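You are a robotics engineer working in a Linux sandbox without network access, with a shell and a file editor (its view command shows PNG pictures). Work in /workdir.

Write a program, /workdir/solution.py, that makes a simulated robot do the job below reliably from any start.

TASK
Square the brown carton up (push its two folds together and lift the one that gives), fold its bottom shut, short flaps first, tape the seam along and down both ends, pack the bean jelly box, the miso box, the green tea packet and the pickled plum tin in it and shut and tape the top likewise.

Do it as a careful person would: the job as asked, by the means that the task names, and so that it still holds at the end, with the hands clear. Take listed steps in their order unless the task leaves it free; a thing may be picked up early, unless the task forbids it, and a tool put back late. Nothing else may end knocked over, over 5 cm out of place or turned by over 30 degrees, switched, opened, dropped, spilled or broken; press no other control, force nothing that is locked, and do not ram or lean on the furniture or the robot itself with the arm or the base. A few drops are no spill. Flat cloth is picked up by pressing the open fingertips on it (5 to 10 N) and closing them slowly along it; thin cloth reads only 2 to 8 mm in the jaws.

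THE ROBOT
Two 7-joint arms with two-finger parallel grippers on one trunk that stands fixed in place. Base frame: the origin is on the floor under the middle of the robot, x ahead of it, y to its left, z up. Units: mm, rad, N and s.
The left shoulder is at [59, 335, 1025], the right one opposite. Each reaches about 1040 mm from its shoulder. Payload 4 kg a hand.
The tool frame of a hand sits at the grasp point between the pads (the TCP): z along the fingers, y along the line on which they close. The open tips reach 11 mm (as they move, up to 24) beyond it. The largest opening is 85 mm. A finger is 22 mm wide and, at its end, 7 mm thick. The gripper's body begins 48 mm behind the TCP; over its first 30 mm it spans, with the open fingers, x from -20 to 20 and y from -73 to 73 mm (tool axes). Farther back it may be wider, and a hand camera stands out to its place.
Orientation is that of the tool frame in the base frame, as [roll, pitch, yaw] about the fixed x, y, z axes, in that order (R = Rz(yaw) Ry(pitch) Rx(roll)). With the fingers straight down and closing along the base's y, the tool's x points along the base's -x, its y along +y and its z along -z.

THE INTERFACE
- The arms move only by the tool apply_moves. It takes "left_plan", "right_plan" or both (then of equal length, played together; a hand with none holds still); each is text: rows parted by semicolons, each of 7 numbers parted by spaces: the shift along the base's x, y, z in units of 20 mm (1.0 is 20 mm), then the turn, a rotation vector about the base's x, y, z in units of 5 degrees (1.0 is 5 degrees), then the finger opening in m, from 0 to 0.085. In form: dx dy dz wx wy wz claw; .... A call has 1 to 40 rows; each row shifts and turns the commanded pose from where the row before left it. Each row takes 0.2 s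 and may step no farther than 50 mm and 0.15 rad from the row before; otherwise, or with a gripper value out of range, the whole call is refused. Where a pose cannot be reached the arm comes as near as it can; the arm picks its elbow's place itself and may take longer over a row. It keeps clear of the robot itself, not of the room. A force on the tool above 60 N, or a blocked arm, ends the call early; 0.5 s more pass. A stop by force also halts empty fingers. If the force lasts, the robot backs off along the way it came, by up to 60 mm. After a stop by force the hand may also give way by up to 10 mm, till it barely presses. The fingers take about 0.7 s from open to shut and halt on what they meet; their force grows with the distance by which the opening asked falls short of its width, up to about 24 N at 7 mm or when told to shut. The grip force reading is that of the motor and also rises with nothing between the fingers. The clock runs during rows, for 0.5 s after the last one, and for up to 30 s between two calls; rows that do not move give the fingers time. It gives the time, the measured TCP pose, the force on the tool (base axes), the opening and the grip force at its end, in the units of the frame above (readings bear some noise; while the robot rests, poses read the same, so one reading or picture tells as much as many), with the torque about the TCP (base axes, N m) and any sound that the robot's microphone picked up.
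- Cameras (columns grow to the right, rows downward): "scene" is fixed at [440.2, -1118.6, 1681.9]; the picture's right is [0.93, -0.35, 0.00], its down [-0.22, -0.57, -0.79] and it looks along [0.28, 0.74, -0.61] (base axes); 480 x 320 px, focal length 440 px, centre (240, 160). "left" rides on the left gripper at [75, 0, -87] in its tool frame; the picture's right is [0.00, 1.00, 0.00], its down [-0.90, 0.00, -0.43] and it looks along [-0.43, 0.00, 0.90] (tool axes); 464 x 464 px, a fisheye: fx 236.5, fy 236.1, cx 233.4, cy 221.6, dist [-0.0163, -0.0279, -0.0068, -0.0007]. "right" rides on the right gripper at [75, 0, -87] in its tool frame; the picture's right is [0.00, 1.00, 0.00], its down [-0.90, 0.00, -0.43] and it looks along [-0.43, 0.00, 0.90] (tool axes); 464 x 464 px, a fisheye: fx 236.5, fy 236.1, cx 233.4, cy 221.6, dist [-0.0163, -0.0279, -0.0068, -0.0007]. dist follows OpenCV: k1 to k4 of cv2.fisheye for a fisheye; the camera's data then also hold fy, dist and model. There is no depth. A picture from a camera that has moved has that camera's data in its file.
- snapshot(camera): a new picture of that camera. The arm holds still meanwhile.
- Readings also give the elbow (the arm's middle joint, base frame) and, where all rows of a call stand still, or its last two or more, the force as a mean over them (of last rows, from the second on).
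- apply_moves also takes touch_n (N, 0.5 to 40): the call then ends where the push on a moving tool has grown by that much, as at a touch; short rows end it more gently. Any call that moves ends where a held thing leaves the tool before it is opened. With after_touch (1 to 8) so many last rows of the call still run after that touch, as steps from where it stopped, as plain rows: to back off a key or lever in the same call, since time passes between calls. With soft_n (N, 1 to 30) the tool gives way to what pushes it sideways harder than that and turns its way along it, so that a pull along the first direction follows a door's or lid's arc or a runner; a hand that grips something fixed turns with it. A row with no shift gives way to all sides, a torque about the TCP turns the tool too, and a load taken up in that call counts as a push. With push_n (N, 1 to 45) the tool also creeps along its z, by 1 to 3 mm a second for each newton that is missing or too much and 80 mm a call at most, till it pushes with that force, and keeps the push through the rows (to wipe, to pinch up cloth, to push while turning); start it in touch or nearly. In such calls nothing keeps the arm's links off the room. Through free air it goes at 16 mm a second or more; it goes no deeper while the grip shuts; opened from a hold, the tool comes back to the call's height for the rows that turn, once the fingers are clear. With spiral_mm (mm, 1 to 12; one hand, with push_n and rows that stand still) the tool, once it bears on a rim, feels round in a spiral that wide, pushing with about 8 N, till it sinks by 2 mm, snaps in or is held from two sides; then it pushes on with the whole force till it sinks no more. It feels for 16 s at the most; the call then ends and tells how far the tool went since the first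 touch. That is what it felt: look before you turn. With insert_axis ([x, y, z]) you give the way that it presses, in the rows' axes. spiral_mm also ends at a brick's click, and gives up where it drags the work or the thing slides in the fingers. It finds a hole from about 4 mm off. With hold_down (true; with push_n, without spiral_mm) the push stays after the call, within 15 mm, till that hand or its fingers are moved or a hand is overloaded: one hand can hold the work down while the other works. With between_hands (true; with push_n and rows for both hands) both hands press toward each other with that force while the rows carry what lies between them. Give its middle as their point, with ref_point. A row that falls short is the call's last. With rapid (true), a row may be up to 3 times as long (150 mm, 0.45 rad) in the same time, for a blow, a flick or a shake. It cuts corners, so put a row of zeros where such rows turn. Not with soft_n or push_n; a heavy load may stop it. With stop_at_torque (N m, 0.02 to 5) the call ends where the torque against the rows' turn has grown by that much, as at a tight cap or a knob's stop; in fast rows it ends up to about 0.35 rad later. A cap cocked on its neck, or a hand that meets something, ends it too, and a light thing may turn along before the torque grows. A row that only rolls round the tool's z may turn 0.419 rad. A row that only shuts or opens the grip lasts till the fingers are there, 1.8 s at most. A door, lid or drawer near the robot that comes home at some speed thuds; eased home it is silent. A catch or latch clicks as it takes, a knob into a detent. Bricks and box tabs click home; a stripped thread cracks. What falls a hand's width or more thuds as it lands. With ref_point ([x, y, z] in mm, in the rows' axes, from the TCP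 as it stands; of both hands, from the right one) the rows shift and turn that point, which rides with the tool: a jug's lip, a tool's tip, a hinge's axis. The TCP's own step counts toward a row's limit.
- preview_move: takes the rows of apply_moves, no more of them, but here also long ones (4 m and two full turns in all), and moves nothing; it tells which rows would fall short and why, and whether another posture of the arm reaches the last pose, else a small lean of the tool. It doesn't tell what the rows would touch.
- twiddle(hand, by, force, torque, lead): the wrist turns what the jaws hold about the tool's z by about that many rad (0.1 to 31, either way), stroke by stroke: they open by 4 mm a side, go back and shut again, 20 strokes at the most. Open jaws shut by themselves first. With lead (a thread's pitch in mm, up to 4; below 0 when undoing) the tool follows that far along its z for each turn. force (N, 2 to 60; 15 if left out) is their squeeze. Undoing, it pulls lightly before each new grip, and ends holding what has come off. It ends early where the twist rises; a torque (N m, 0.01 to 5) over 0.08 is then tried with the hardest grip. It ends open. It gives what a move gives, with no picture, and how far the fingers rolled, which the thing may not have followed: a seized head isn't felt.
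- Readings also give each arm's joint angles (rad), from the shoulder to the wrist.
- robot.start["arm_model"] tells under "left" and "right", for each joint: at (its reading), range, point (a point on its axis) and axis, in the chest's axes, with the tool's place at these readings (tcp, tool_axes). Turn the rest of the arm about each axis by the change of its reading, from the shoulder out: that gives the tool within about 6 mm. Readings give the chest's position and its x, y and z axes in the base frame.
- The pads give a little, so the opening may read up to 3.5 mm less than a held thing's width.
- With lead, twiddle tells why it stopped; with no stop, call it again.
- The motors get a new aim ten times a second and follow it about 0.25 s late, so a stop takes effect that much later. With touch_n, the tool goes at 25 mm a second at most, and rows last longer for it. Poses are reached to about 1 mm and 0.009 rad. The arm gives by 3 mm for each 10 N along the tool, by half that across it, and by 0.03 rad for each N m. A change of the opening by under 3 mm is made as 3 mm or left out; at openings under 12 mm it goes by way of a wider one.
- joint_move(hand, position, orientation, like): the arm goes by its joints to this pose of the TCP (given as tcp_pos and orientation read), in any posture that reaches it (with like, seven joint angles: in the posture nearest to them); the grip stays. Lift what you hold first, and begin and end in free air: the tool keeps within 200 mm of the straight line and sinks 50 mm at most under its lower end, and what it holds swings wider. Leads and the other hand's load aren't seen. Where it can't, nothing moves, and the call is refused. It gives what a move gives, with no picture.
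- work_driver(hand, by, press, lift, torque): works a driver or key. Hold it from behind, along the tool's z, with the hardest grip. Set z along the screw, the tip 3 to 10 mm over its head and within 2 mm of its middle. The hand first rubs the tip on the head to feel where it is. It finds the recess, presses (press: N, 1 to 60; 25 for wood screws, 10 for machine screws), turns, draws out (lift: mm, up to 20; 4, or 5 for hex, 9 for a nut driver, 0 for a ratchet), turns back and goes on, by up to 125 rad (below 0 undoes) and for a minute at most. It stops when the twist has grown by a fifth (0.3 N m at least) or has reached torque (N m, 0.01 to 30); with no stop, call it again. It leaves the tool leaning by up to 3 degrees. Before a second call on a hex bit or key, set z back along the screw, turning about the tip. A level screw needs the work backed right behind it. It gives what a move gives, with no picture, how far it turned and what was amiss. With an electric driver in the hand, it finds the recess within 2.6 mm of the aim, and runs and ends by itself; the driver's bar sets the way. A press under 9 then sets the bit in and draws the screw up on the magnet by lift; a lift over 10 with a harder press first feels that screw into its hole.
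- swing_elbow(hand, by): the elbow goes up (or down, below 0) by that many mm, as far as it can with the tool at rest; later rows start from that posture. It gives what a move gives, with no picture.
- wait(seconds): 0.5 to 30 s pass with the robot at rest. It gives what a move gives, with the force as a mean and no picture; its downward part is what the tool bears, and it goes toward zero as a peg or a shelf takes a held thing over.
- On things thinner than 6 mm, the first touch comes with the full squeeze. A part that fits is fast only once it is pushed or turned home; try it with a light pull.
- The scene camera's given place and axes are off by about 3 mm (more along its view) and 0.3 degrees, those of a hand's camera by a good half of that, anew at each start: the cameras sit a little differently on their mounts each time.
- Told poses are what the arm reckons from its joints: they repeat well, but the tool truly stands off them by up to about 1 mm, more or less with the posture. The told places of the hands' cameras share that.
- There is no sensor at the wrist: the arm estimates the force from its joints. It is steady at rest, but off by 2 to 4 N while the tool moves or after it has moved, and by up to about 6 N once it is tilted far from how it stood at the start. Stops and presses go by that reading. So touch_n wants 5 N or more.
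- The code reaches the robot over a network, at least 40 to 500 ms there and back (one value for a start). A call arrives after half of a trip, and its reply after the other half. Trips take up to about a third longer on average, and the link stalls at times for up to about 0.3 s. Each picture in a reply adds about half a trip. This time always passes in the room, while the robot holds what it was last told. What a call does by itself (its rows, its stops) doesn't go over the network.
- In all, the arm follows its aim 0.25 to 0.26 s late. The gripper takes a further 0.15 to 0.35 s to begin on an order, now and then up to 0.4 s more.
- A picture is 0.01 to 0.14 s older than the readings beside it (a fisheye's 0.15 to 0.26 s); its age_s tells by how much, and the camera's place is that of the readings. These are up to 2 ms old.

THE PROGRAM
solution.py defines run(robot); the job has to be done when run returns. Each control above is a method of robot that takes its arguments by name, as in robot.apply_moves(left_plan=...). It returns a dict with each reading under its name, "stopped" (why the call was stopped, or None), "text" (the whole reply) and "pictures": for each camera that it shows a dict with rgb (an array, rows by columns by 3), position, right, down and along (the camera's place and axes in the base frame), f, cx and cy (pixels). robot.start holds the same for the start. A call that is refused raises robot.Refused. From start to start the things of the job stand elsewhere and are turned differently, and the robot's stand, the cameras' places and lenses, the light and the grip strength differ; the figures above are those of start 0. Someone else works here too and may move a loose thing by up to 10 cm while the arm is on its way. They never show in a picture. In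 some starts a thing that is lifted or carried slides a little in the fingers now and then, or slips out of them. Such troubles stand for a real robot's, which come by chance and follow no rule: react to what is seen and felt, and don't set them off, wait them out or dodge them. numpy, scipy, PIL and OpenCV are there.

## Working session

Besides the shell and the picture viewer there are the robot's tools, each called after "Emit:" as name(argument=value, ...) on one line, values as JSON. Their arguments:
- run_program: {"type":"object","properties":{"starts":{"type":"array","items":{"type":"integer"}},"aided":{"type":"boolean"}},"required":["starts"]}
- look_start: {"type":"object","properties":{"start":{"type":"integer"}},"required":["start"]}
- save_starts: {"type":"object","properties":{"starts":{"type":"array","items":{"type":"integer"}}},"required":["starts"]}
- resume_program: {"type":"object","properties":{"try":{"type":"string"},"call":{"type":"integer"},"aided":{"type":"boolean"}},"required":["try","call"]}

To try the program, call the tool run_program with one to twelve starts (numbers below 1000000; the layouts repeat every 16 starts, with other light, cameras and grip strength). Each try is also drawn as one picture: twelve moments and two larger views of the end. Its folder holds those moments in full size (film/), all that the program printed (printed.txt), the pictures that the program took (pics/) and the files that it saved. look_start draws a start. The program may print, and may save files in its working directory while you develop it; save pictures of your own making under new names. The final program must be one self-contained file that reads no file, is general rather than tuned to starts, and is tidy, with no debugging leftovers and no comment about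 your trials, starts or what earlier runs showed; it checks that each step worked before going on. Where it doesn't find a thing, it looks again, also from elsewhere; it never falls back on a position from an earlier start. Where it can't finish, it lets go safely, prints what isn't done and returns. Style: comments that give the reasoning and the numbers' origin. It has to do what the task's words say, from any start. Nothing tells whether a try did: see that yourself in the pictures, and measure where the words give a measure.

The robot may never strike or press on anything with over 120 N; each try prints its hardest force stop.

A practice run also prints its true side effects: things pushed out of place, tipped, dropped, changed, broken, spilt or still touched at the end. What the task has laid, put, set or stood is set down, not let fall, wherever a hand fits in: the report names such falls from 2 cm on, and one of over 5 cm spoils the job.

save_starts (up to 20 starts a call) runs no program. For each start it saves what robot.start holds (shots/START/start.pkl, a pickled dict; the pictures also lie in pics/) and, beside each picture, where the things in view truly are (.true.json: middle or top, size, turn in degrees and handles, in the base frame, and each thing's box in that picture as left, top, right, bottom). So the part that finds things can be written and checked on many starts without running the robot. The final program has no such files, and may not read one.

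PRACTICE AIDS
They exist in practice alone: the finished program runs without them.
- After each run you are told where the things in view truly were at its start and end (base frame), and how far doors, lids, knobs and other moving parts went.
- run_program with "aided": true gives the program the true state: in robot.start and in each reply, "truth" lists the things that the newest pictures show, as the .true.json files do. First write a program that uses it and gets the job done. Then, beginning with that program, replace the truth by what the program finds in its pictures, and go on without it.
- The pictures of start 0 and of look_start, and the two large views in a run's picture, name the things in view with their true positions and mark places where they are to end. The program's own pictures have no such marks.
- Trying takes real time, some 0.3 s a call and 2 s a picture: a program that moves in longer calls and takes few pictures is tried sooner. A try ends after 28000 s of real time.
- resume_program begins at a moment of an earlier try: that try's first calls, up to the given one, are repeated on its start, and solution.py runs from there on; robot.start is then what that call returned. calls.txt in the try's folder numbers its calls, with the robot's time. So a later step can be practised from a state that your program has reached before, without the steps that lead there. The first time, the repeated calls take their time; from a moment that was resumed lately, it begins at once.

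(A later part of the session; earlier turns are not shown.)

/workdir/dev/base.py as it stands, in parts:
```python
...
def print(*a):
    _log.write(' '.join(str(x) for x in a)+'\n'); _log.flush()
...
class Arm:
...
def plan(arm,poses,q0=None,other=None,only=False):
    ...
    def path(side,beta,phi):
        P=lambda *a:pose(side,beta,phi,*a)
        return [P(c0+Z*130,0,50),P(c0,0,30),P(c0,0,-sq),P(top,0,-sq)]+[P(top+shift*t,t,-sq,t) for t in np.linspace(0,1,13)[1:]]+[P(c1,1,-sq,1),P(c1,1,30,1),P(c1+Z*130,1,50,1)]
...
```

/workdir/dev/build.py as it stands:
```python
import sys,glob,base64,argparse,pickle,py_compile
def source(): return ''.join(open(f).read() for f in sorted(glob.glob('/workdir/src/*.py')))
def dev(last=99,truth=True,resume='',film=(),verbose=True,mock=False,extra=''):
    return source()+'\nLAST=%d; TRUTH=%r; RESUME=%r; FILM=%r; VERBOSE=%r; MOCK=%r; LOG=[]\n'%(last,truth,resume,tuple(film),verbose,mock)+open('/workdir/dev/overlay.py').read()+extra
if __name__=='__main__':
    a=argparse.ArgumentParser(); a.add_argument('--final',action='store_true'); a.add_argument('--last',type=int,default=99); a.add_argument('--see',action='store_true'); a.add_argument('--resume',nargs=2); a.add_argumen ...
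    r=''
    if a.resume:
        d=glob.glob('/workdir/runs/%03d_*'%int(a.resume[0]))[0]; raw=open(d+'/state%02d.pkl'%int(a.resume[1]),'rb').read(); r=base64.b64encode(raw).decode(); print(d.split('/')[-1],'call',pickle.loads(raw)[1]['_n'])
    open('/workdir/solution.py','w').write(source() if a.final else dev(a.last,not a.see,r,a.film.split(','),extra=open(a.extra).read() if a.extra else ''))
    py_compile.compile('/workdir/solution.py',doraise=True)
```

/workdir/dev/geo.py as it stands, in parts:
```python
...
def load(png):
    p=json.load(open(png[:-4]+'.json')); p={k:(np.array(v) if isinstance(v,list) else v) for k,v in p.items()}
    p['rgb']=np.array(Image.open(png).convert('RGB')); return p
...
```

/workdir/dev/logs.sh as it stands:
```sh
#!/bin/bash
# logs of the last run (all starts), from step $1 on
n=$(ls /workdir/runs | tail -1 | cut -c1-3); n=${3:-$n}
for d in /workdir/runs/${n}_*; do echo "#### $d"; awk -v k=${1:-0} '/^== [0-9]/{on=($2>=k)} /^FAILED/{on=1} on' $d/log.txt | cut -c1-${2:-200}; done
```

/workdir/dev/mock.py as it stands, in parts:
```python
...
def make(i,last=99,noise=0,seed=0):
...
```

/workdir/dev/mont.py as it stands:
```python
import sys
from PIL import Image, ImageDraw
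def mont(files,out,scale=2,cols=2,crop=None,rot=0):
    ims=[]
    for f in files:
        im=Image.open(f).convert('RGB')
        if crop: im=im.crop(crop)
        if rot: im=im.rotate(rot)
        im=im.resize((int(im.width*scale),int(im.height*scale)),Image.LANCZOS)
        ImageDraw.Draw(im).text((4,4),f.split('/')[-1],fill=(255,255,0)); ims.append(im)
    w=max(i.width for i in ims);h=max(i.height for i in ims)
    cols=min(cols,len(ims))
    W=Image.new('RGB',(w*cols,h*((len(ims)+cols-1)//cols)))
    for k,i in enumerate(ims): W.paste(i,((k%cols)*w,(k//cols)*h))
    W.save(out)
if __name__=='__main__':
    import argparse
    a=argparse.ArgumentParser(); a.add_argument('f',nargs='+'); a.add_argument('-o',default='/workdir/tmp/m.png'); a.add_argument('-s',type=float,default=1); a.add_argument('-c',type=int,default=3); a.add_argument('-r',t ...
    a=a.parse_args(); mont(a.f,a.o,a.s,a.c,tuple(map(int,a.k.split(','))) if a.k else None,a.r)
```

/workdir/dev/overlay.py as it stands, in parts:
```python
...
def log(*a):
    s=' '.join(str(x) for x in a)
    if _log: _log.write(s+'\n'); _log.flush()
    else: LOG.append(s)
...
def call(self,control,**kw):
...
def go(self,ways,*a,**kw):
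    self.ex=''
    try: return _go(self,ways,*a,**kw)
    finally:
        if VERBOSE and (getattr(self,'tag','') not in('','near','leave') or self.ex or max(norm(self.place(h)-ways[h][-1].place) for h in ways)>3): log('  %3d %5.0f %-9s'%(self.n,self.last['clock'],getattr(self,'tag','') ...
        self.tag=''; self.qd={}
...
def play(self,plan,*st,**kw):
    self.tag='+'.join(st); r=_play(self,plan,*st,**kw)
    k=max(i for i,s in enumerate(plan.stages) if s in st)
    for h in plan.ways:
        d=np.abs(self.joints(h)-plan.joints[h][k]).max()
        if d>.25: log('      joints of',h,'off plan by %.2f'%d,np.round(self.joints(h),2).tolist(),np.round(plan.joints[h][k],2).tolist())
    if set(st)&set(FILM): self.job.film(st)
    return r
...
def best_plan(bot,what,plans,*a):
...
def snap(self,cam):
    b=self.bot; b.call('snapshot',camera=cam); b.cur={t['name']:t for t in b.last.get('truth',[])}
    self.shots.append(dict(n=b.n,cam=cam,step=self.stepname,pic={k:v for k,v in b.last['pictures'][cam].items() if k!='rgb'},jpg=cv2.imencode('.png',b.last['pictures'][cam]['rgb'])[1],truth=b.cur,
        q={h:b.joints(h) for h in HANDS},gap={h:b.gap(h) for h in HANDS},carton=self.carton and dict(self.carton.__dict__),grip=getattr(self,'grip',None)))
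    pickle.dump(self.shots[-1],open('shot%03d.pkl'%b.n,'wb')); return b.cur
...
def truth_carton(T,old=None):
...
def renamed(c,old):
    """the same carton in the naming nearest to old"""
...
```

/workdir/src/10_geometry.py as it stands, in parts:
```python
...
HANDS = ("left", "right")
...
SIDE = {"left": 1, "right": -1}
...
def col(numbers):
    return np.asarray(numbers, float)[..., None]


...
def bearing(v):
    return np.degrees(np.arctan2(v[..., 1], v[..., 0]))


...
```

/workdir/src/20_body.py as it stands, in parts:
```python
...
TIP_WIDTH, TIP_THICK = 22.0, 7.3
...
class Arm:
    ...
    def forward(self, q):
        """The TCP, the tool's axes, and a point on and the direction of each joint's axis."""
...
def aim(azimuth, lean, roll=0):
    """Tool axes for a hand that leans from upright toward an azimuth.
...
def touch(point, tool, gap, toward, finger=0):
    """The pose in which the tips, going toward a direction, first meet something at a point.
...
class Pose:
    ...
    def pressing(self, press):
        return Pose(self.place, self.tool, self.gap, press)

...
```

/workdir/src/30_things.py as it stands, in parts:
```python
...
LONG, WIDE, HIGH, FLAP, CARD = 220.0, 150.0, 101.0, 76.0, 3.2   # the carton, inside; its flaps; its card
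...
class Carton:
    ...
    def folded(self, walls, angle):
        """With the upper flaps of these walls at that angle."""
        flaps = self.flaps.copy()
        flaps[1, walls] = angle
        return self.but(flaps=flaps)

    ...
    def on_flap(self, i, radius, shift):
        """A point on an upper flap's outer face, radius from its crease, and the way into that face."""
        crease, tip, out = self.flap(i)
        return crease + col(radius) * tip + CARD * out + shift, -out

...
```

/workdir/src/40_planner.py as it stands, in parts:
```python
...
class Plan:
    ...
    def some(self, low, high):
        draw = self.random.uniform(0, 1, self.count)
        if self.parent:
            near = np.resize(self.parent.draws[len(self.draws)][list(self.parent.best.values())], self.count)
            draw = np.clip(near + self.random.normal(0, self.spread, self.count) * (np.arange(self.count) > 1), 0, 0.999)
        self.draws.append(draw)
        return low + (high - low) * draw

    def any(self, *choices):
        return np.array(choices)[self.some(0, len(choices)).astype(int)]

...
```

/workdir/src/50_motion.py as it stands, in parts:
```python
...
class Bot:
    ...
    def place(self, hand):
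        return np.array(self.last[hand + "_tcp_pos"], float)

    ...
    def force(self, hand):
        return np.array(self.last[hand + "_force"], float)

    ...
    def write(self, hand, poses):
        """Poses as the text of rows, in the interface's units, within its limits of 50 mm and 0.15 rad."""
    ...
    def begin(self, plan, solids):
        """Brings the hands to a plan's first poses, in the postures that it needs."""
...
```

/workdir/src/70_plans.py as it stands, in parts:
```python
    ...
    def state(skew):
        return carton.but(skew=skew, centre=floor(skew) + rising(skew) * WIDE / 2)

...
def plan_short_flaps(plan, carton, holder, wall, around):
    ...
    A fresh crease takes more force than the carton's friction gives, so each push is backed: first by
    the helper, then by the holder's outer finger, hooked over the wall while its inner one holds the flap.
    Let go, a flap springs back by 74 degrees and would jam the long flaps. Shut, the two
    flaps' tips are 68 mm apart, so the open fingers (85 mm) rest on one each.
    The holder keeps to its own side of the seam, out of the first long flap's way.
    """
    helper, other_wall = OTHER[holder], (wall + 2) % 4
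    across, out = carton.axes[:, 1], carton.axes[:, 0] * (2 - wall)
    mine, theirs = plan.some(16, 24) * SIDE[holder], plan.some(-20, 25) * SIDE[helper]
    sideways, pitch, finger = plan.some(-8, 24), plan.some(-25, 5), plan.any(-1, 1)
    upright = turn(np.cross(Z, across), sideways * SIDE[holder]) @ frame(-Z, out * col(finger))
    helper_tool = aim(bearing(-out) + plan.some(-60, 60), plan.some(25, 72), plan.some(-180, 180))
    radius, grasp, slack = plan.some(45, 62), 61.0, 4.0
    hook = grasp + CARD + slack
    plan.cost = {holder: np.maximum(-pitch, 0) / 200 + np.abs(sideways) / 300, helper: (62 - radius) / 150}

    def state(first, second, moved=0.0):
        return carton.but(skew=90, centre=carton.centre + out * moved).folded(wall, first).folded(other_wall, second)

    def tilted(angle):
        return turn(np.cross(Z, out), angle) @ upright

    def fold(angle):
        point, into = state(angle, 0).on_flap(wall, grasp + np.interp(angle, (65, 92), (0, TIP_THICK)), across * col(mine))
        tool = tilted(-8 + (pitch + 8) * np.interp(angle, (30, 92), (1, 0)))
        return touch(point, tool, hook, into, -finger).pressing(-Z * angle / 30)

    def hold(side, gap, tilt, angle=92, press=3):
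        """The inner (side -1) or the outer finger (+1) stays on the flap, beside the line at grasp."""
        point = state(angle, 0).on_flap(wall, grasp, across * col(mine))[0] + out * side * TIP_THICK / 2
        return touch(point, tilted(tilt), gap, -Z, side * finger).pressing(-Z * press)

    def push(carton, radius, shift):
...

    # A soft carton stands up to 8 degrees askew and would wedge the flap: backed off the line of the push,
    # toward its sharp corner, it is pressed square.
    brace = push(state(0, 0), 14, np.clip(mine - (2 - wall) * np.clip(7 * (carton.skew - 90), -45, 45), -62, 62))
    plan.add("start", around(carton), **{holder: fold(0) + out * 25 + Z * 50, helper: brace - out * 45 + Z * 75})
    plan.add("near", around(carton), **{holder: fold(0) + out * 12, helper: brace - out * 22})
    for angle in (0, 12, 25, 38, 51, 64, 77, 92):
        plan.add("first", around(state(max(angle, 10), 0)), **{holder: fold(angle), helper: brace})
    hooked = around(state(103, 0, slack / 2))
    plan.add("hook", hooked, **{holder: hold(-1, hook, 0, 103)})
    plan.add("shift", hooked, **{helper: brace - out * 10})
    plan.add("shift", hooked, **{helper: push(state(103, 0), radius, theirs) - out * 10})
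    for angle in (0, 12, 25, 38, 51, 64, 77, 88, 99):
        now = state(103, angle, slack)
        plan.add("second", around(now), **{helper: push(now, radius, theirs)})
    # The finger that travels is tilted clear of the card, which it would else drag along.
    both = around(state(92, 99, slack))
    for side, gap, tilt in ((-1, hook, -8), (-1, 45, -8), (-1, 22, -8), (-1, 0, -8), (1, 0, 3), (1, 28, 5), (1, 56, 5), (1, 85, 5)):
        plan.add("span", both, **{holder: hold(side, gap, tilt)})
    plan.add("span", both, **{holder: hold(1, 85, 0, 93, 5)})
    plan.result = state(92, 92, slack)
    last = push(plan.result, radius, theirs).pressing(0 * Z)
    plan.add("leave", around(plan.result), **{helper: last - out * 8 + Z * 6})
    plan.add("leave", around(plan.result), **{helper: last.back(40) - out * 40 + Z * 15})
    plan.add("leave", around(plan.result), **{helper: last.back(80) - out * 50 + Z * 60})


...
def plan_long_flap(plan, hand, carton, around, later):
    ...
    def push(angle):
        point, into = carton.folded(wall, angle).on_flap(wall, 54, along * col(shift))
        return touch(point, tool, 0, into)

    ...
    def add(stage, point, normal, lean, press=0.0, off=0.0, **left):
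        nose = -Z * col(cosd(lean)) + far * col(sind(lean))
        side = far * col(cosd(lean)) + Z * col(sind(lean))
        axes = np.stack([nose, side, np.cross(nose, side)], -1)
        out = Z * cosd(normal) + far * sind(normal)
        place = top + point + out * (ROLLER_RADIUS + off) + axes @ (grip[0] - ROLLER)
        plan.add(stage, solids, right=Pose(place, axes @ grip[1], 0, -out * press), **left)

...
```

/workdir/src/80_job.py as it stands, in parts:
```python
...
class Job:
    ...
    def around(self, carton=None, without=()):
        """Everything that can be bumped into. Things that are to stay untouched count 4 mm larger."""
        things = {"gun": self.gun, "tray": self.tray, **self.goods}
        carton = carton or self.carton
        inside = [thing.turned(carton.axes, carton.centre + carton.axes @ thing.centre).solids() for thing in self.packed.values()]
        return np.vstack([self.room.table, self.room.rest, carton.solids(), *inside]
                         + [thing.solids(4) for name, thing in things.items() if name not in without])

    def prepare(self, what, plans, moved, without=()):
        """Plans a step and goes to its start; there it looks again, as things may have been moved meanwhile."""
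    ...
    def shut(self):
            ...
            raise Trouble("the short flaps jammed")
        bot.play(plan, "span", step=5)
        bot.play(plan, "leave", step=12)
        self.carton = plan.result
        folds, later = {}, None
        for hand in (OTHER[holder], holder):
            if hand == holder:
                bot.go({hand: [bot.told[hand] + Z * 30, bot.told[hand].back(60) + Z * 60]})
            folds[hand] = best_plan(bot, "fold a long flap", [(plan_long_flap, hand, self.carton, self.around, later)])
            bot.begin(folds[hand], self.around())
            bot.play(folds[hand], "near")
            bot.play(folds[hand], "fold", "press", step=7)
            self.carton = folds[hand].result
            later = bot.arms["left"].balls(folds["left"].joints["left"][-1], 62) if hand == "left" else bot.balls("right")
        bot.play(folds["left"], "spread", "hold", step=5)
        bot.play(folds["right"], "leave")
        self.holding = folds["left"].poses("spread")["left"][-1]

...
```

Emit:
resume_program(try="031_start1", call=60, aided=true)

```text
start 1: the program ran to its end; ended at 224 s after 28 calls; force stops 0; side effects: carton back is still touched; carton back bottom is still touched; carton right bottom is still touched; carton left bottom is still touched; picture: runs/033_start1/film.png
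truly, at the start (base frame, mm): bean jelly box middle [635.0, 127.0, 758.0], turned 168.0 degrees; brown carton inside top [623.0, -94.0, 818.0], turned -104.0 degrees; miso box middle [691.0, 195.0, 764.0], turned 168.0 degrees; green tea packet middle [708.0, 275.0, 762.0], turned 168.0 degrees; pickled plum tin middle [606.0, 258.0, 765.0], turned 168.0 degrees; green tray middle [653.0, 207.0, 747.0], turned 168.0 degrees; brown carton back bottom flap middle [545.0, -230.0, 751.0], turned to 0.0 degrees (shut 90.0, open 0.0); brown carton front bottom flap middle [580.0, -84.0, 742.0], turned to 0.0 degrees (shut 90.0, open 0.0); brown carton back wall middle [631.0, -251.0, 751.0], turned to 178.0 degrees (shut 90.0, open 0.0); brown carton left bottom flap middle [592.0, -51.0, 748.0], turned to 0.0 degrees (shut 90.0, open 0.0); brown carton left wall middle [675.0, -71.0, 748.0], turned to 2.0 degrees (shut 90.0, open 0.0); brown carton back top flap middle [718.0, -271.0, 751.0], turned to 0.0 degrees (shut 90.0, open 0.0)
truly, at the end (base frame, mm): brown carton middle [543.0, -208.0, 866.0], turned -24.0 degrees; bean jelly box middle [635.0, 127.0, 758.0], turned 168.0 degrees; brown carton inside top [574.0, -138.0, 911.0], turned -24.0 degrees; miso box middle [691.0, 195.0, 764.0], turned 168.0 degrees; green tea packet middle [708.0, 275.0, 762.0], turned 168.0 degrees; pickled plum tin middle [606.0, 258.0, 765.0], turned 168.0 degrees; brown carton back bottom flap middle [610.0, -71.0, 955.0], turned to 1.6 degrees (shut 90.0, open 0.0); brown carton back wall middle [610.0, -70.0, 866.0], turned to 92.5 degrees (shut 90.0, open 0.0); brown carton right bottom flap middle [645.0, -168.0, 911.0], turned to 93.6 degrees (shut 90.0, open 0.0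); brown carton right wall middle [679.0, -184.0, 866.0], turned to 87.5 degrees (shut 90.0, open 0.0); brown carton left bottom flap middle [503.0, -108.0, 934.0], turned to 57.0 degrees (shut 90.0, open 0.0); brown carton front bottom flap middle [543.0, -208.0, 955.0], turned to 0.3 degrees (shut 90.0, open 0.0); brown carton back top flap middle [611.0, -69.0, 778.0], turned to -1.4 degrees (shut 90.0, open 0.0); brown carton left wall middle [474.0, -94.0, 866.0], turned to 87.5 degrees (shut 90.0, open 0.0); brown carton front top flap middle [544.0, -204.0, 778.0], turned to 6.4 degrees (shut 90.0, open 0.0); brown carton left top flap middle [474.0, -94.0, 781.0], turned to -0.0 degrees (shut 90.0, open 0.0)
truly, parts that move: brown carton back bottom flap turns from 90 (shut) to 0 (open) degrees: 0 at the start, 0 to 1.6 on the way, 1.6 at the end; brown carton front bottom flap turns from 90 (shut) to 0 (open) degrees: 0 at the start, -1.6 to 0.3 on the way, 0.3 at the end; brown carton back wall turns from 90 (shut) to 0 (open) degrees: 178 at the start, 86.8 to 178 on the way, 92.5 at the end; brown carton left bottom flap turns from 90 (shut) to 0 (open) degrees: 0 at the start, 0 to 97.1 on the way, 57 at the end; brown carton left wall turns from 90 (shut) to 0 (open) degrees: 2 at the start, 2 to 93.2 on the way, 87.5 at the end; brown carton back top flap turns from 90 (shut) to 0 (open) degrees: 0 at the start, -1.4 to 1 on the way, -1.4 at the end; brown carton right bottom flap turns from 90 (shut) to 0 (open) degrees: 0 at the start, 0 to 96.5 on the way, 93.6 at the end; brown carton right wall turns from 90 (shut) to 0 (open) degrees: 82.9 at the start, 82.9 to 93.2 on the way, 87.5 at the end
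```

```bash
cd /workdir; dev/logs.sh 5 170 | grep -v "jm \|REFUSED"
```

```text
#### /workdir/runs/033_start1
== 6 shut the bottom  call 60  t=148
 plan fold the short flaps =0.84 0.83>0.84 10s ['r az-128 ln12', 'l az155 ln60']
   71   183 first     R e[0 2 4] F[0 0 6] g72 L e[0 0 0] F[-3  1  3] g0 
      ## ribofl=65.9 lebofl=2 lewa=93.2 frbofl=-1.6 off [-9  8  0] [0 0 5]
   73   184 hook      R e[-1  3  3] F[-1  1  6] g72 L e[0 0 0] F[-3  1  3] g0 
      ## ribofl=83.2 lebofl=1.6 lewa=92.5 frbofl=-1.5 off [-8  8  0] [0 0 5]
   75   187 shift     R e[0 2 3] F[-1  0  6] g71 L e[0 0 0] F[-1  0  3] g0 
   76   192 second    R e[ 2 -3  2] F[ 2 -3  4] g71 L e[2 0 4] F[-3  2  7] g0 
      ## lebofl=95.5 ribofl=84.9 lewa=87.4 frbofl=-1.5 frtofl=2.5 off [6 9 0] [0 0 1]
   78   198 span      R e[0 1 1] F[ 0 -2  4] g85 L e[ 1 -1  0] F[-2  0  5] g0 
      ## lebofl=97.1 ribofl=96.5 frbofl=-1.4 lewa=87.4 batofl=1 off [-15  11   0] [0 0 0]
      ## ribofl=95.9 frbofl=-1.4 lebofl=58.2 lewa=87.4 batofl=1 off [-15  11   0] [0 0 0]
 plan fold a long flap =1.00 1.00 1s ['l az87 ln49']
   87   223 fold+pres L e[0 1 0] F[0 2 3] g0 
      ## babofl=1.6 ribofl=93.5 lebofl=57 batofl=-1.4 lewa=87.5 ritofl=1.3 frtofl=6.4 off [ -9 -69   0] [ 0  0 15]
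FAILED 6 shut the bottom Trouble('DEV: carton went astray') 
```

```bash
cd /workdir; ls runs/033_start1/pics | tr '\n' ' '; python3 dev/mont.py $(ls runs/033_start1/pics/*scene*.png | tail -6) -s 3.4 -c 3 -k 180,60,330,200
```

```text
079_right.json 079_right.png 089_left.json 089_left.png 090_right.json 090_right.png 094_scene.json 094_scene.png 096_scene.json 096_scene.png 099_scene.json 099_scene.png 101_scene.json 101_scene.png 103_scene.json 103_scene.png 111_scene.json 111_scene.png 
```

View /workdir/tmp/m.png

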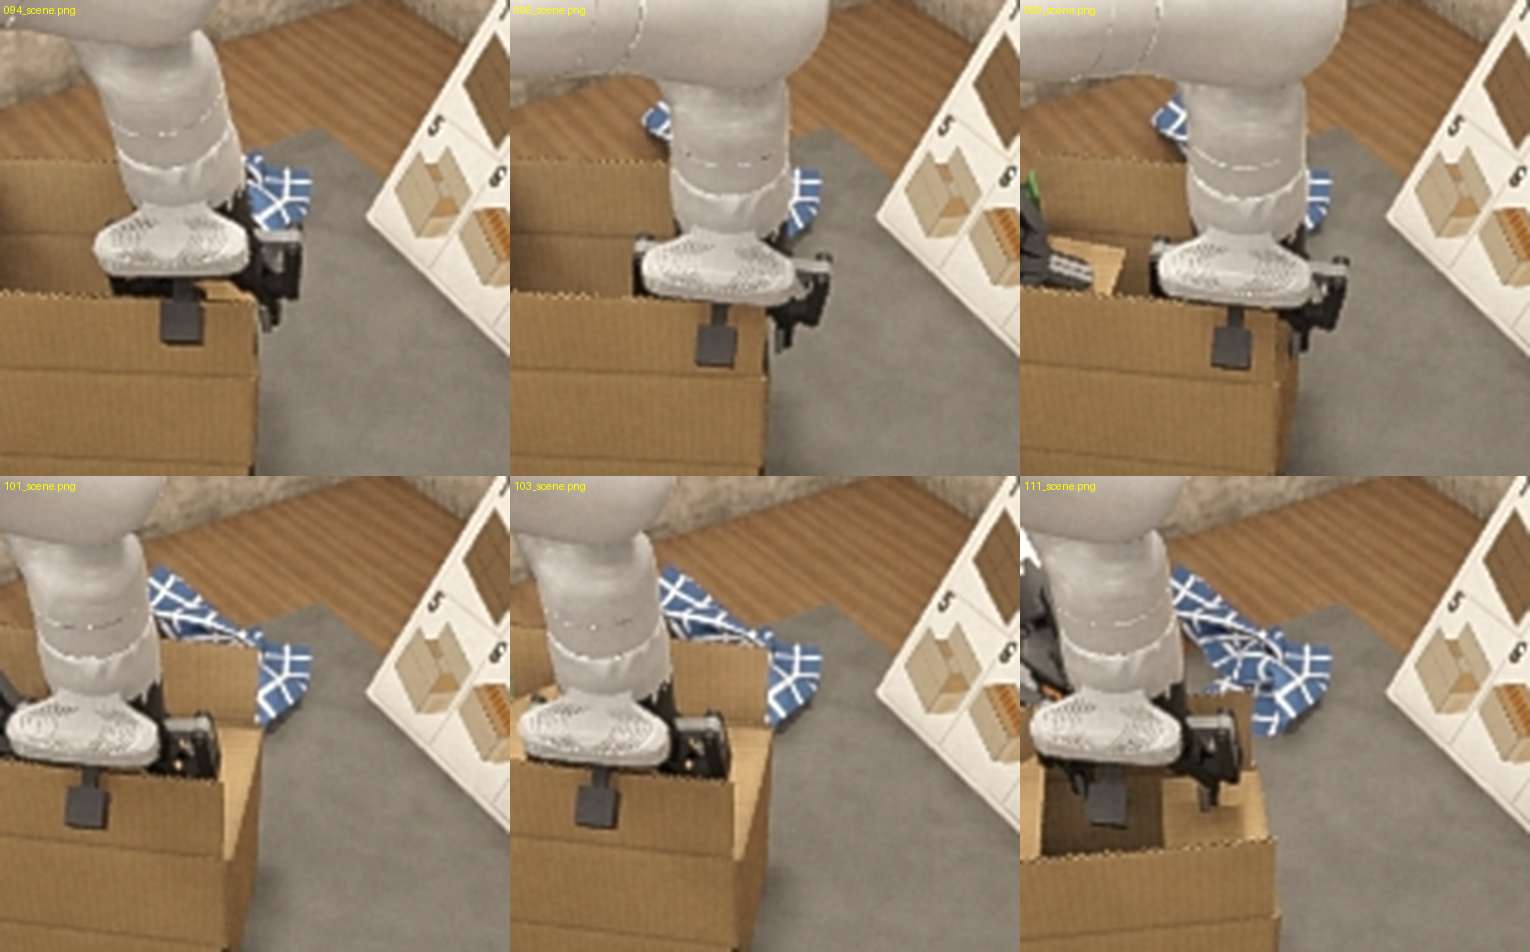

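```bash
cd /workdir; cat > dev/tips.py <<'E'
import sys,glob,pickle; sys.path.insert(0,'/workdir/dev')
import numpy as np, mock
d=glob.glob('/workdir/runs/%s*'%sys.argv[1])[0]; i=int(d.split('start')[1]); G,r=mock.make(i%16); keep=pickle.load(open(sorted(glob.glob(d+'/state*.pkl'))[0],'rb'))[2]
arms={h:G['Arm'](keep,h) for h in G['HANDS']}
for f in sorted(glob.glob(d+'/shot*.pkl')):
    s=pickle.load(open(f,'rb'))
    if s['cam']!='scene' or len(sys.argv)>2 and not int(sys.argv[2])<=s['n']<=int(sys.argv[3]): continue
    c=G['truth_carton'](s['truth'])
    if c is None: continue
    o=G['Carton'](**s['carton']); c=G['renamed'](c,o); out=[]
    for h in arms:
        p,t=(a[0] for a in arms[h].forward(s['q'][h][None])[:2]); g=s['gap'][h]
        out+=[h[0]]+[str(np.round((p+t@[0,k*(g+7.3)/2,G['tip_reach'](g)]-c.centre)@c.axes-[0,0,50.5]).astype(int)) for k in((-1,1) if g>10 else (0,))]
    print(s['n'],np.round(c.flaps[1]),' '.join(out))
E
python3 dev/tips.py 033
```

```text
72 [-2. 66.  0.  2.] l [-116  -57    2] r [127 -30  12] [ 49 -23   1]
74 [-2. 83.  0.  2.] l [-117  -57    2] r [127 -29 -12] [ 49 -23 -12]
77 [-2. 85.  0. 96.] l [-51  14   3] r [120 -23 -12] [ 42 -22 -12]
79 [-1. 96.  0. 97.] l [-32  10  -1] r [ 67 -22  -6] [-26 -23  -6]
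81 [-1. 96.  0. 58.] l [-150   -9  108] r [ 67 -22  -5] [-25 -22  -5]
88 [ 0. 94.  2. 57.] l [ 5 86 -4] r [72 40 -3] [-17  64  -3]
```

```bash
cd /workdir; python3 - <<'E'
p='src/70_plans.py'; s=open(p).read()
s=s.replace('''        point, into = state(angle, 0).on_flap(wall, grasp + np.interp(angle, (65, 92), (0, TIP_THICK)), across * col(mine))
        tool = tilted(-8 + (pitch + 8) * np.interp(angle, (30, 92), (1, 0)))
        return touch(point, tool, hook, into, -finger).pressing(-Z * angle / 30)
''','''        # With shut fingers: an open one curls in when its back is pushed.
        point, into = state(angle, 0).on_flap(wall, grasp + np.interp(angle, (65, 92), (0, TIP_THICK)), across * col(mine))
        return touch(point, tilted(np.interp(angle, (30, 92), (1, 0)) * (pitch + 8) - 8), 0, into).pressing(-Z * angle / 30)
''')
s=s.replace('''    plan.add("hook", hooked, **{holder: hold(-1, hook, 0, 103)})
''','''    # The finger that travels is tilted clear of the card, which it would else drag along.
    for gap in (22, 45, hook):
        plan.add("hook", hooked, **{holder: hold(-1, gap, -8)})
    plan.add("hook", hooked, **{holder: hold(-1, hook, 0, 103)})
''')
s=s.replace('''    # The finger that travels is tilted clear of the card, which it would else drag along.
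    both =''','''    both =''')
s=s.replace("plan.some(16, 24) * SIDE[holder]","plan.some(20, 28) * SIDE[holder]").replace("plan.some(-25, 5), plan.any(-1, 1)\n    upright","plan.some(-22, 15), plan.any(-1, 1)\n    upright")
s=s.replace("radius, grasp, slack = plan.some(45, 62)","radius, grasp, slack = plan.some(45, 60)").replace("(62 - radius) / 150","(60 - radius) / 150")
s=s.replace('''        point, into = carton.folded(wall, angle).on_flap(wall, 54, along * col(shift))
''','''        # Near the edge the push is lightest, and sliding down from there it presses the carton on the table.
        point, into = carton.folded(wall, angle).on_flap(wall, np.interp(angle, (0, 15, 90), (70, 66, 54)), along * col(shift))
''')
open(p,'w').write(s)
E
python3 dev/build.py --last 6 --resume 31 6 --film first,hook,second,span,leave,press,hold
```

```text
031_start1 call 60
```

Emit:
resume_program(try="031_start1", call=60, aided=true)

```text
start 1: the program ran to its end; ended at 201 s after 20 calls; force stops 0; side effects: carton right bottom is still touched; carton left bottom is still touched; picture: runs/034_start1/film.png
truly, at the start (base frame, mm): bean jelly box middle [635.0, 127.0, 758.0], turned 168.0 degrees; brown carton inside top [623.0, -94.0, 818.0], turned -104.0 degrees; miso box middle [691.0, 195.0, 764.0], turned 168.0 degrees; green tea packet middle [708.0, 275.0, 762.0], turned 168.0 degrees; pickled plum tin middle [606.0, 258.0, 765.0], turned 168.0 degrees; green tray middle [653.0, 207.0, 747.0], turned 168.0 degrees; brown carton back bottom flap middle [545.0, -230.0, 751.0], turned to 0.0 degrees (shut 90.0, open 0.0); brown carton front bottom flap middle [580.0, -84.0, 742.0], turned to 0.0 degrees (shut 90.0, open 0.0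); brown carton back wall middle [631.0, -251.0, 751.0], turned to 178.0 degrees (shut 90.0, open 0.0); brown carton left bottom flap middle [592.0, -51.0, 748.0], turned to 0.0 degrees (shut 90.0, open 0.0); brown carton left wall middle [675.0, -71.0, 748.0], turned to 2.0 degrees (shut 90.0, open 0.0); brown carton back top flap middle [718.0, -271.0, 751.0], turned to 0.0 degrees (shut 90.0, open 0.0)
truly, at the end (base frame, mm): brown carton middle [536.0, -98.0, 866.0], turned -37.0 degrees; bean jelly box middle [635.0, 127.0, 758.0], turned 168.0 degrees; miso box middle [691.0, 195.0, 764.0], turned 168.0 degrees; green tea packet middle [708.0, 275.0, 762.0], turned 168.0 degrees; brown carton right bottom flap middle [655.0, -90.0, 942.0], turned to 40.2 degrees (shut 90.0, open 0.0); brown carton left bottom flap middle [524.0, 5.0, 914.0], turned to 88.5 degrees (shut 90.0, open 0.0); brown carton back bottom flap middle [633.0, 21.0, 955.0], turned to 0.0 degrees (shut 90.0, open 0.0); brown carton right wall middle [674.0, -105.0, 866.0], turned to 87.4 degrees (shut 90.0, open 0.0); brown carton front bottom flap middle [536.0, -98.0, 955.0], turned to -0.2 degrees (shut 90.0, open 0.0); brown carton back wall middle [633.0, 21.0, 866.0], turned to 92.6 degrees (shut 90.0, open 0.0); brown carton left wall middle [495.0, 29.0, 866.0], turned to 87.4 degrees (shut 90.0, open 0.0); brown carton right top flap middle [674.0, -105.0, 781.0], turned to 0.0 degrees (shut 90.0, open 0.0); brown carton back top flap middle [632.0, 21.0, 778.0], turned to 1.7 degrees (shut 90.0, open 0.0); brown carton front top flap middle [535.0, -98.0, 778.0], turned to -1.0 degrees (shut 90.0, open 0.0); brown carton left top flap middle [495.0, 29.0, 782.0], turned to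 -0.0 degrees (shut 90.0, open 0.0); green tray middle [653.0, 207.0, 747.0], turned 168.0 degrees
truly, parts that move: brown carton back bottom flap turns from 90 (shut) to 0 (open) degrees: 0 at the start, 0 to 0 on the way, 0 at the end; brown carton front bottom flap turns from 90 (shut) to 0 (open) degrees: 0 at the start, -0.2 to 0.1 on the way, -0.2 at the end; brown carton back wall turns from 90 (shut) to 0 (open) degrees: 178 at the start, 88.2 to 178 on the way, 92.6 at the end; brown carton left bottom flap turns from 90 (shut) to 0 (open) degrees: 0 at the start, 0 to 96.2 on the way, 88.5 at the end; brown carton left wall turns from 90 (shut) to 0 (open) degrees: 2 at the start, 2 to 91.8 on the way, 87.4 at the end; brown carton back top flap turns from 90 (shut) to 0 (open) degrees: 0 at the start, 0 to 1.7 on the way, 1.7 at the end; brown carton right bottom flap turns from 90 (shut) to 0 (open) degrees: 0 at the start, 0 to 102.1 on the way, 40.2 at the end; brown carton right wall turns from 90 (shut) to 0 (open) degrees: 82.9 at the start, 82.9 to 91.8 on the way, 87.4 at the end
```

```bash
cd /workdir; dev/logs.sh 5 170 | grep -v "jm \|REFUSED"; python3 dev/tips.py 034
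```

```text
#### /workdir/runs/034_start1
== 6 shut the bottom  call 60  t=148
 plan fold the short flaps =0.89 0.86>0.89 10s ['r az-128 ln9', 'l az155 ln60']
   71   182 first     R e[0 0 3] F[ 2 -2  4] g0 L e[-1  1  0] F[-4  2  3] g0 
      ## ribofl=91 lebofl=1.8 lewa=91.8 off [-9 10  0] [0 0 5]
   73   185 hook      R e[0 0 2] F[1 0 3] g69 L e[0 0 0] F[-3  0  2] g0 
      ## ribofl=101.6 lebofl=1.4 lewa=90.7 off [-3  8  0] [0 0 7]
   75   188 shift     R e[0 0 1] F[1 0 3] g69 L e[1 1 0] F[-2  0  3] g0 
   76   193 second    R e[ 1 -2  2] F[ 2 -4  1] g71 L e[1 0 3] F[-2  1  6] g0 
      ## lebofl=96.2 ribofl=59.3 lewa=87.4 frtofl=1.2 off [ 7 11  0] [0 0 2]
   79   201 span      R e[0 1 6] F[ 0 -3 11] g85 L e[-1  1 -1] F[-1  0  4] g0 stopped in row 4 (right hand): the held thing left the tool
      ## ribofl=40.1 lebofl=88.5 lewa=87.4 batofl=1.7 frtofl=-1 off [-62  15   0] [0 0 2]
FAILED 6 shut the bottom Trouble('DEV: carton went astray') 
72 [ 0. 91.  0.  2.] l [-116  -58    2] r [ 54 -29  -2]
74 [  0. 102.   0.   1.] l [-124  -53    1] r [122 -38 -13] [ 46 -29 -13]
77 [-0. 59.  0. 96.] l [-54  14   4] r [116 -31 -14] [ 38 -28 -14]
80 [-0. 40.  0. 88.] l [13  7 -2] r [114 -32  -1] [ 21 -29  -2]
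```

```bash
cd /workdir; python3 - <<'E'
p='src/70_plans.py'; s=open(p).read()
s=s.replace("radius, grasp, slack = plan.some(45, 60), 61.0, 4.0\n    hook = grasp + CARD + slack\n","""radius, grasp = plan.some(45, 60), 52.0
    hook, slack = grasp + CARD + 3, 6.0     # the carton slides by the hook's 3 mm of play, and the arm gives as much
""")
s=s.replace('''    def hold(side, gap, tilt, angle=92, press=3):
        """The inner (side -1) or the outer finger (+1) stays on the flap, beside the line at grasp."""
        point = state(angle, 0).on_flap(wall, grasp, across * col(mine))[0] + out * side * TIP_THICK / 2
''','''    def hold(side, gap, tilt, angle=92, press=3):
        """The inner finger (side -1) stays where it has folded, or the outer one (+1) at its end of the span."""
        middle = grasp + TIP_THICK / 2 if side < 0 else LONG / 2 - slack - (85 + TIP_THICK) / 2
        point = state(angle, 0).on_flap(wall, middle, across * col(mine))[0]
''')
s=s.replace("state(103, ","state(104, ").replace("hold(-1, hook, 0, 103)","hold(-1, hook, 0, 104)")
s=s.replace("for gap in (22, 45, hook):","for gap in (20, 40, hook):").replace("(-1, 45, -8), (-1, 22, -8)","(-1, 40, -8), (-1, 20, -8)")
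s=s.replace("plan.some(20, 28) * SIDE[holder]","plan.some(18, 26) * SIDE[holder]")
open(p,'w').write(s)
p='src/80_job.py'; s=open(p).read()
s=s.replace('''            folds[hand] = best_plan(bot, "fold a long flap", [(plan_long_flap, hand, self.carton, self.around, later)])
            bot.begin(folds[hand], self.around())
''','''            folds[hand] = self.prepare("fold a long flap", lambda: [(plan_long_flap, hand, self.carton, self.around, later)],
                                       self.see_carton)
''')
open(p,'w').write(s)
E
python3 dev/build.py --last 9 --resume 31 6 --film second,span,leave,press,hold,on,off,cut
```

```text
031_start1 call 60
```

Emit:
resume_program(try="031_start1", call=60, aided=true)

```text
start 1: the program ran to its end; ended at 238 s after 30 calls; force stops 0; side effects: carton left bottom is still touched; carton back bottom is still touched; carton right bottom is still touched; picture: runs/035_start1/film.png
truly, at the start (base frame, mm): bean jelly box middle [635.0, 127.0, 758.0], turned 168.0 degrees; brown carton inside top [623.0, -94.0, 818.0], turned -104.0 degrees; miso box middle [691.0, 195.0, 764.0], turned 168.0 degrees; green tea packet middle [708.0, 275.0, 762.0], turned 168.0 degrees; pickled plum tin middle [606.0, 258.0, 765.0], turned 168.0 degrees; green tray middle [653.0, 207.0, 747.0], turned 168.0 degrees; brown carton back bottom flap middle [545.0, -230.0, 751.0], turned to 0.0 degrees (shut 90.0, open 0.0); brown carton front bottom flap middle [580.0, -84.0, 742.0], turned to 0.0 degrees (shut 90.0, open 0.0); brown carton back wall middle [631.0, -251.0, 751.0], turned to 178.0 degrees (shut 90.0, open 0.0); brown carton left bottom flap middle [592.0, -51.0, 748.0], turned to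 0.0 degrees (shut 90.0, open 0.0); brown carton left wall middle [675.0, -71.0, 748.0], turned to 2.0 degrees (shut 90.0, open 0.0); brown carton back top flap middle [718.0, -271.0, 751.0], turned to 0.0 degrees (shut 90.0, open 0.0)
truly, at the end (base frame, mm): brown carton middle [562.0, -206.0, 866.0], turned -29.0 degrees; bean jelly box middle [635.0, 127.0, 758.0], turned 168.0 degrees; brown carton inside top [598.0, -139.0, 911.0], turned -29.0 degrees; pickled plum tin middle [606.0, 258.0, 765.0], turned 168.0 degrees; brown carton back bottom flap middle [640.0, -76.0, 955.0], turned to 2.3 degrees (shut 90.0, open 0.0); brown carton back wall middle [641.0, -74.0, 866.0], turned to 92.6 degrees (shut 90.0, open 0.0); brown carton left bottom flap middle [536.0, -106.0, 911.0], turned to 93.8 degrees (shut 90.0, open 0.0); brown carton right bottom flap middle [667.0, -174.0, 911.0], turned to 93.4 degrees (shut 90.0, open 0.0); brown carton front bottom flap middle [561.0, -206.0, 955.0], turned to 0.0 degrees (shut 90.0, open 0.0); brown carton left wall middle [503.0, -86.0, 866.0], turned to 87.4 degrees (shut 90.0, open 0.0); brown carton right wall middle [699.0, -194.0, 866.0], turned to 87.4 degrees (shut 90.0, open 0.0); brown carton back top flap middle [641.0, -73.0, 778.0], turned to -1.6 degrees (shut 90.0, open 0.0); brown carton left top flap middle [503.0, -86.0, 781.0], turned to -0.0 degrees (shut 90.0, open 0.0); brown carton front top flap middle [563.0, -204.0, 778.0], turned to 3.5 degrees (shut 90.0, open 0.0); brown carton right top flap middle [699.0, -194.0, 782.0], turned to 0.0 degrees (shut 90.0, open 0.0); green tray middle [653.0, 207.0, 747.0], turned 168.0 degrees
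truly, parts that move: brown carton back bottom flap turns from 90 (shut) to 0 (open) degrees: 0 at the start, 0 to 2.3 on the way, 2.3 at the end; brown carton front bottom flap turns from 90 (shut) to 0 (open) degrees: 0 at the start, -1.5 to 0.1 on the way, 0 at the end; brown carton back wall turns from 90 (shut) to 0 (open) degrees: 178 at the start, 87.6 to 178 on the way, 92.6 at the end; brown carton left bottom flap turns from 90 (shut) to 0 (open) degrees: 0 at the start, 0 to 98.6 on the way, 93.8 at the end; brown carton left wall turns from 90 (shut) to 0 (open) degrees: 2 at the start, 2 to 92.4 on the way, 87.4 at the end; brown carton back top flap turns from 90 (shut) to 0 (open) degrees: 0 at the start, -1.6 to 1.2 on the way, -1.6 at the end; brown carton right bottom flap turns from 90 (shut) to 0 (open) degrees: 0 at the start, 0 to 103.5 on the way, 93.4 at the end; brown carton right wall turns from 90 (shut) to 0 (open) degrees: 82.9 at the start, 82.9 to 92.4 on the way, 87.4 at the end
```

```bash
cd /workdir; dev/logs.sh 5 170 | grep -v "jm \|REFUSED"; python3 dev/tips.py 035 0 95
```

```text
#### /workdir/runs/035_start1
== 6 shut the bottom  call 60  t=148
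 plan fold the short flaps =0.42 0.42>0.42>0.42>0.42 reach:left>reach:left reach:left>reach:left reach:left>reach:left 28s ['r az-128 ln9', 'l az148 ln57']
      why: 0.42 r second20 [  7 -32  15] s10 ; 0.51 apart leave38 [ -6 -10 -16]-[ -7  67 -40] ; 0.54 r reach start0
   69   197 first     R e[0 1 2] F[ 1 -3  4] g0 L e[-1  0  0] F[-5  3  3] g0 
   70   200 hook      R e[0 0 3] F[0 0 4] g59 L e[0 0 0] F[-2  1  3] g0 
   71   202 shift     R e[0 0 2] F[0 0 4] g59 L e[0 1 0] F[-2  0  3] g0 
   72   207 second    R e[ 2 -3  2] F[ 3 -4  4] g58 L e[1 1 3] F[-3  2  8] g0 
      ## lebofl=96.5 ribofl=102.9 lewa=87.4 frbofl=-1.4 frtofl=1.2 batofl=1 off [ 8 10  0] [0 0 2]
   75   214 span      R e[-1  1  1] F[0 0 4] g85 L e[0 1 1] F[-1  1  5] g0 stopped in row 4 (right hand): the held thing left the tool
      ## lebofl=98.6 frbofl=-1.4 lewa=87.4 ribofl=95.2 batofl=1.2 off [ 2 10  0] [0 0 3]
      ## frbofl=-1.4 ribofl=93.8 lebofl=93.4 lewa=87.5 batofl=1.2 off [ 2 10  0] [0 0 3]
 plan fold a long flap =1.00 1.00 1s ['l az87 ln49']
   carton off by [ 3.9 10.3  0. ] 2.6 deg frbofl=-1.4 ribofl=93.6 lebofl=93.3 lewa=87.5 batofl=1.2
 plan fold a long flap =1.00 1.00 1s ['l az89 ln49']
   89   238 fold+pres L e[1 2 2] F[3 4 5] g0 
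      ## babofl=2.3 lebofl=93.8 ribofl=93.4 lewa=87.4 batofl=-1.6 frtofl=3.5 off [  9 -65   0] [0 0 7]
FAILED 6 shut the bottom Trouble('DEV: carton went astray') 
73 [ -1. 103.   0.  96.] l [-50   3   1] r [115 -30 -13] [ 50 -28 -14]
76 [-1. 95.  0. 99.] l [-45   2  -1] r [ 47 -28  -7] [-45 -24  -7]
78 [-1. 94.  0. 93.] l [-163   -3  110] r [ 48 -27  -5] [-45 -23  -5]
90 [ 0. 93.  2. 94.] l [-21  85  -1] r [44 31 -5] [-48  47  -5]
```

```bash
cd /workdir; cat > tmp/x.py <<'E'

def plan_test(plan,c,around):
    across=c.axes[:,1]
    tl=aim(bearing(across)+plan.some(-20,30),plan.some(45,60),plan.some(-180,180)); tr=aim(bearing(-across)+plan.some(-40,40),plan.some(45,60),plan.some(-180,180))
    L=lambda a:(lambda p,i:touch(p,tl,0,i))(*c.folded(2,a).on_flap(2,62,0*X)); R=(lambda p,i:touch(p,tr,0,i))(*c.on_flap(0,-10,0*X))
    plan.add('start',around(c),left=L(0)+across*40+Z*50,right=R-across*40+Z*50); plan.add('near',around(c),left=L(0)+across*12,right=R-across*12)
    for a in ANG: plan.add('a%d'%a,around(c.folded(2,a)),left=L(a),right=R)
ANG=(0,4,8,12,16,22,30,40,50,60,70)
def shut(self):
    b=self.bot; c=self.carton; p=best_plan(b,'test',[(plan_test,c,self.around)]); b.begin(p,self.around()); b.play(p,'near'); global VERBOSE; VERBOSE=False
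    for a in ANG+ANG[-2::-2]:
        b.play(p,'a%d'%a,step=3); b.call('wait',seconds=1); T=snap(self,'scene'); t=truth_carton(T); t=renamed(t,c)
        log(a,'flap %.1f'%t.flaps[1,2],'off',(t.centre-c.centre)@c.axes,' '.join('%s e%s F%s'%(h[0],(b.place(h)-b.told[h].place)@c.axes,b.force(h)@c.axes) for h in HANDS))
    b.play(p,'near'); b.play(p,'start'); VERBOSE=True; self.see_carton()
    plan=self.prepare("short", lambda: [(plan_short_flaps, self.carton, 'right', 1, self.around)], self.see_carton)
    b.play(plan,'near'); b.play(plan,'first','hook','shift','second','span',step=6); b.play(plan,'leave'); self.carton=plan.result; self.see_carton(); c=self.carton
    def plan2(plan):
        tl=aim(bearing(c.axes[:,1])+plan.some(-20,30),plan.some(45,60),plan.some(-180,180)); P=(lambda p,i:touch(p,tl,0,i))(*c.on_flap(2,-5,0*X))
        plan.add('start',self.around(),left=P+c.axes[:,1]*40+Z*50); plan.add('near',self.around(),left=P+c.axes[:,1]*12)
    p=best_plan(b,'t2',[(plan2,)]); b.begin(p,self.around()); b.play(p,'near'); VERBOSE=False; log('CALL',b.n)
    for k in range(9):
        b.go({'left':[b.told['left']-c.axes[:,1]*4]},step=2); b.call('wait',seconds=1); t=renamed(truth_carton(snap(self,'scene')),c)
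        log(k,'off',(t.centre-c.centre)@c.axes,' '.join('%s e%s F%s'%(h[0],(b.place(h)-b.told[h].place)@c.axes,b.force(h)@c.axes) for h in HANDS))
Job.shut=shut
E
python3 dev/build.py --last 6 --resume 31 6 --extra tmp/x.py
```

```text
031_start1 call 60
```

Emit:
resume_program(try="031_start1", call=60, aided=true)

```text
start 1: the program ran to its end; ended at 280 s after 70 calls; force stops 0; side effects: carton left bottom is still touched; carton right bottom is still touched; picture: runs/036_start1/film.png
truly, at the start (base frame, mm): bean jelly box middle [635.0, 127.0, 758.0], turned 168.0 degrees; brown carton inside top [623.0, -94.0, 818.0], turned -104.0 degrees; miso box middle [691.0, 195.0, 764.0], turned 168.0 degrees; green tea packet middle [708.0, 275.0, 762.0], turned 168.0 degrees; pickled plum tin middle [606.0, 258.0, 765.0], turned 168.0 degrees; green tray middle [653.0, 207.0, 747.0], turned 168.0 degrees; brown carton back bottom flap middle [545.0, -230.0, 751.0], turned to 0.0 degrees (shut 90.0, open 0.0); brown carton front bottom flap middle [580.0, -84.0, 742.0], turned to 0.0 degrees (shut 90.0, open 0.0); brown carton back wall middle [631.0, -251.0, 751.0], turned to 178.0 degrees (shut 90.0, open 0.0); brown carton left bottom flap middle [592.0, -51.0, 748.0], turned to 0.0 degrees (shut 90.0, open 0.0); brown carton left wall middle [675.0, -71.0, 748.0], turned to 2.0 degrees (shut 90.0, open 0.0); brown carton back top flap middle [718.0, -271.0, 751.0], turned to 0.0 degrees (shut 90.0, open 0.0)
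truly, at the end (base frame, mm): brown carton middle [579.0, -128.0, 866.0], turned -50.0 degrees; bean jelly box middle [635.0, 127.0, 758.0], turned 168.0 degrees; brown carton inside top [638.0, -78.0, 911.0], turned -50.0 degrees; miso box middle [691.0, 195.0, 764.0], turned 168.0 degrees; green tea packet middle [708.0, 275.0, 762.0], turned 168.0 degrees; pickled plum tin middle [606.0, 258.0, 765.0], turned 168.0 degrees; brown carton right bottom flap middle [671.0, -137.0, 950.0], turned to 18.0 degrees (shut 90.0, open 0.0); brown carton left bottom flap middle [527.0, 32.0, 950.0], turned to -15.8 degrees (shut 90.0, open 0.0); brown carton left wall middle [536.0, 28.0, 866.0], turned to 117.3 degrees (shut 90.0, open 0.0); brown carton right wall middle [682.0, -142.0, 866.0], turned to 117.3 degrees (shut 90.0, open 0.0); brown carton front bottom flap middle [576.0, -131.0, 955.0], turned to -6.7 degrees (shut 90.0, open 0.0); brown carton back bottom flap middle [622.0, -1.0, 948.0], turned to 36.9 degrees (shut 90.0, open 0.0); brown carton left top flap middle [536.0, 28.0, 782.0], turned to -0.8 degrees (shut 90.0, open 0.0); brown carton back wall middle [639.0, 13.0, 866.0], turned to 62.7 degrees (shut 90.0, open 0.0); brown carton right top flap middle [682.0, -142.0, 782.0], turned to -0.0 degrees (shut 90.0, open 0.0); brown carton front top flap middle [579.0, -127.0, 778.0], turned to 0.5 degrees (shut 90.0, open 0.0)
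truly, parts that move: brown carton back bottom flap turns from 90 (shut) to 0 (open) degrees: 0 at the start, 0 to 59.9 on the way, 36.9 at the end; brown carton front bottom flap turns from 90 (shut) to 0 (open) degrees: 0 at the start, -6.7 to 0.1 on the way, -6.7 at the end; brown carton back wall turns from 90 (shut) to 0 (open) degrees: 178 at the start, 62.7 to 178 on the way, 62.7 at the end; brown carton left bottom flap turns from 90 (shut) to 0 (open) degrees: 0 at the start, -15.8 to 0 on the way, -15.8 at the end; brown carton left wall turns from 90 (shut) to 0 (open) degrees: 2 at the start, 2 to 117.3 on the way, 117.3 at the end; brown carton back top flap turns from 90 (shut) to 0 (open) degrees: 0 at the start, 0 to 0.5 on the way, 0.5 at the end; brown carton right bottom flap turns from 90 (shut) to 0 (open) degrees: 0 at the start, -11.1 to 18 on the way, 18 at the end; brown carton right wall turns from 90 (shut) to 0 (open) degrees: 82.9 at the start, 78.2 to 117.3 on the way, 117.3 at the end
```

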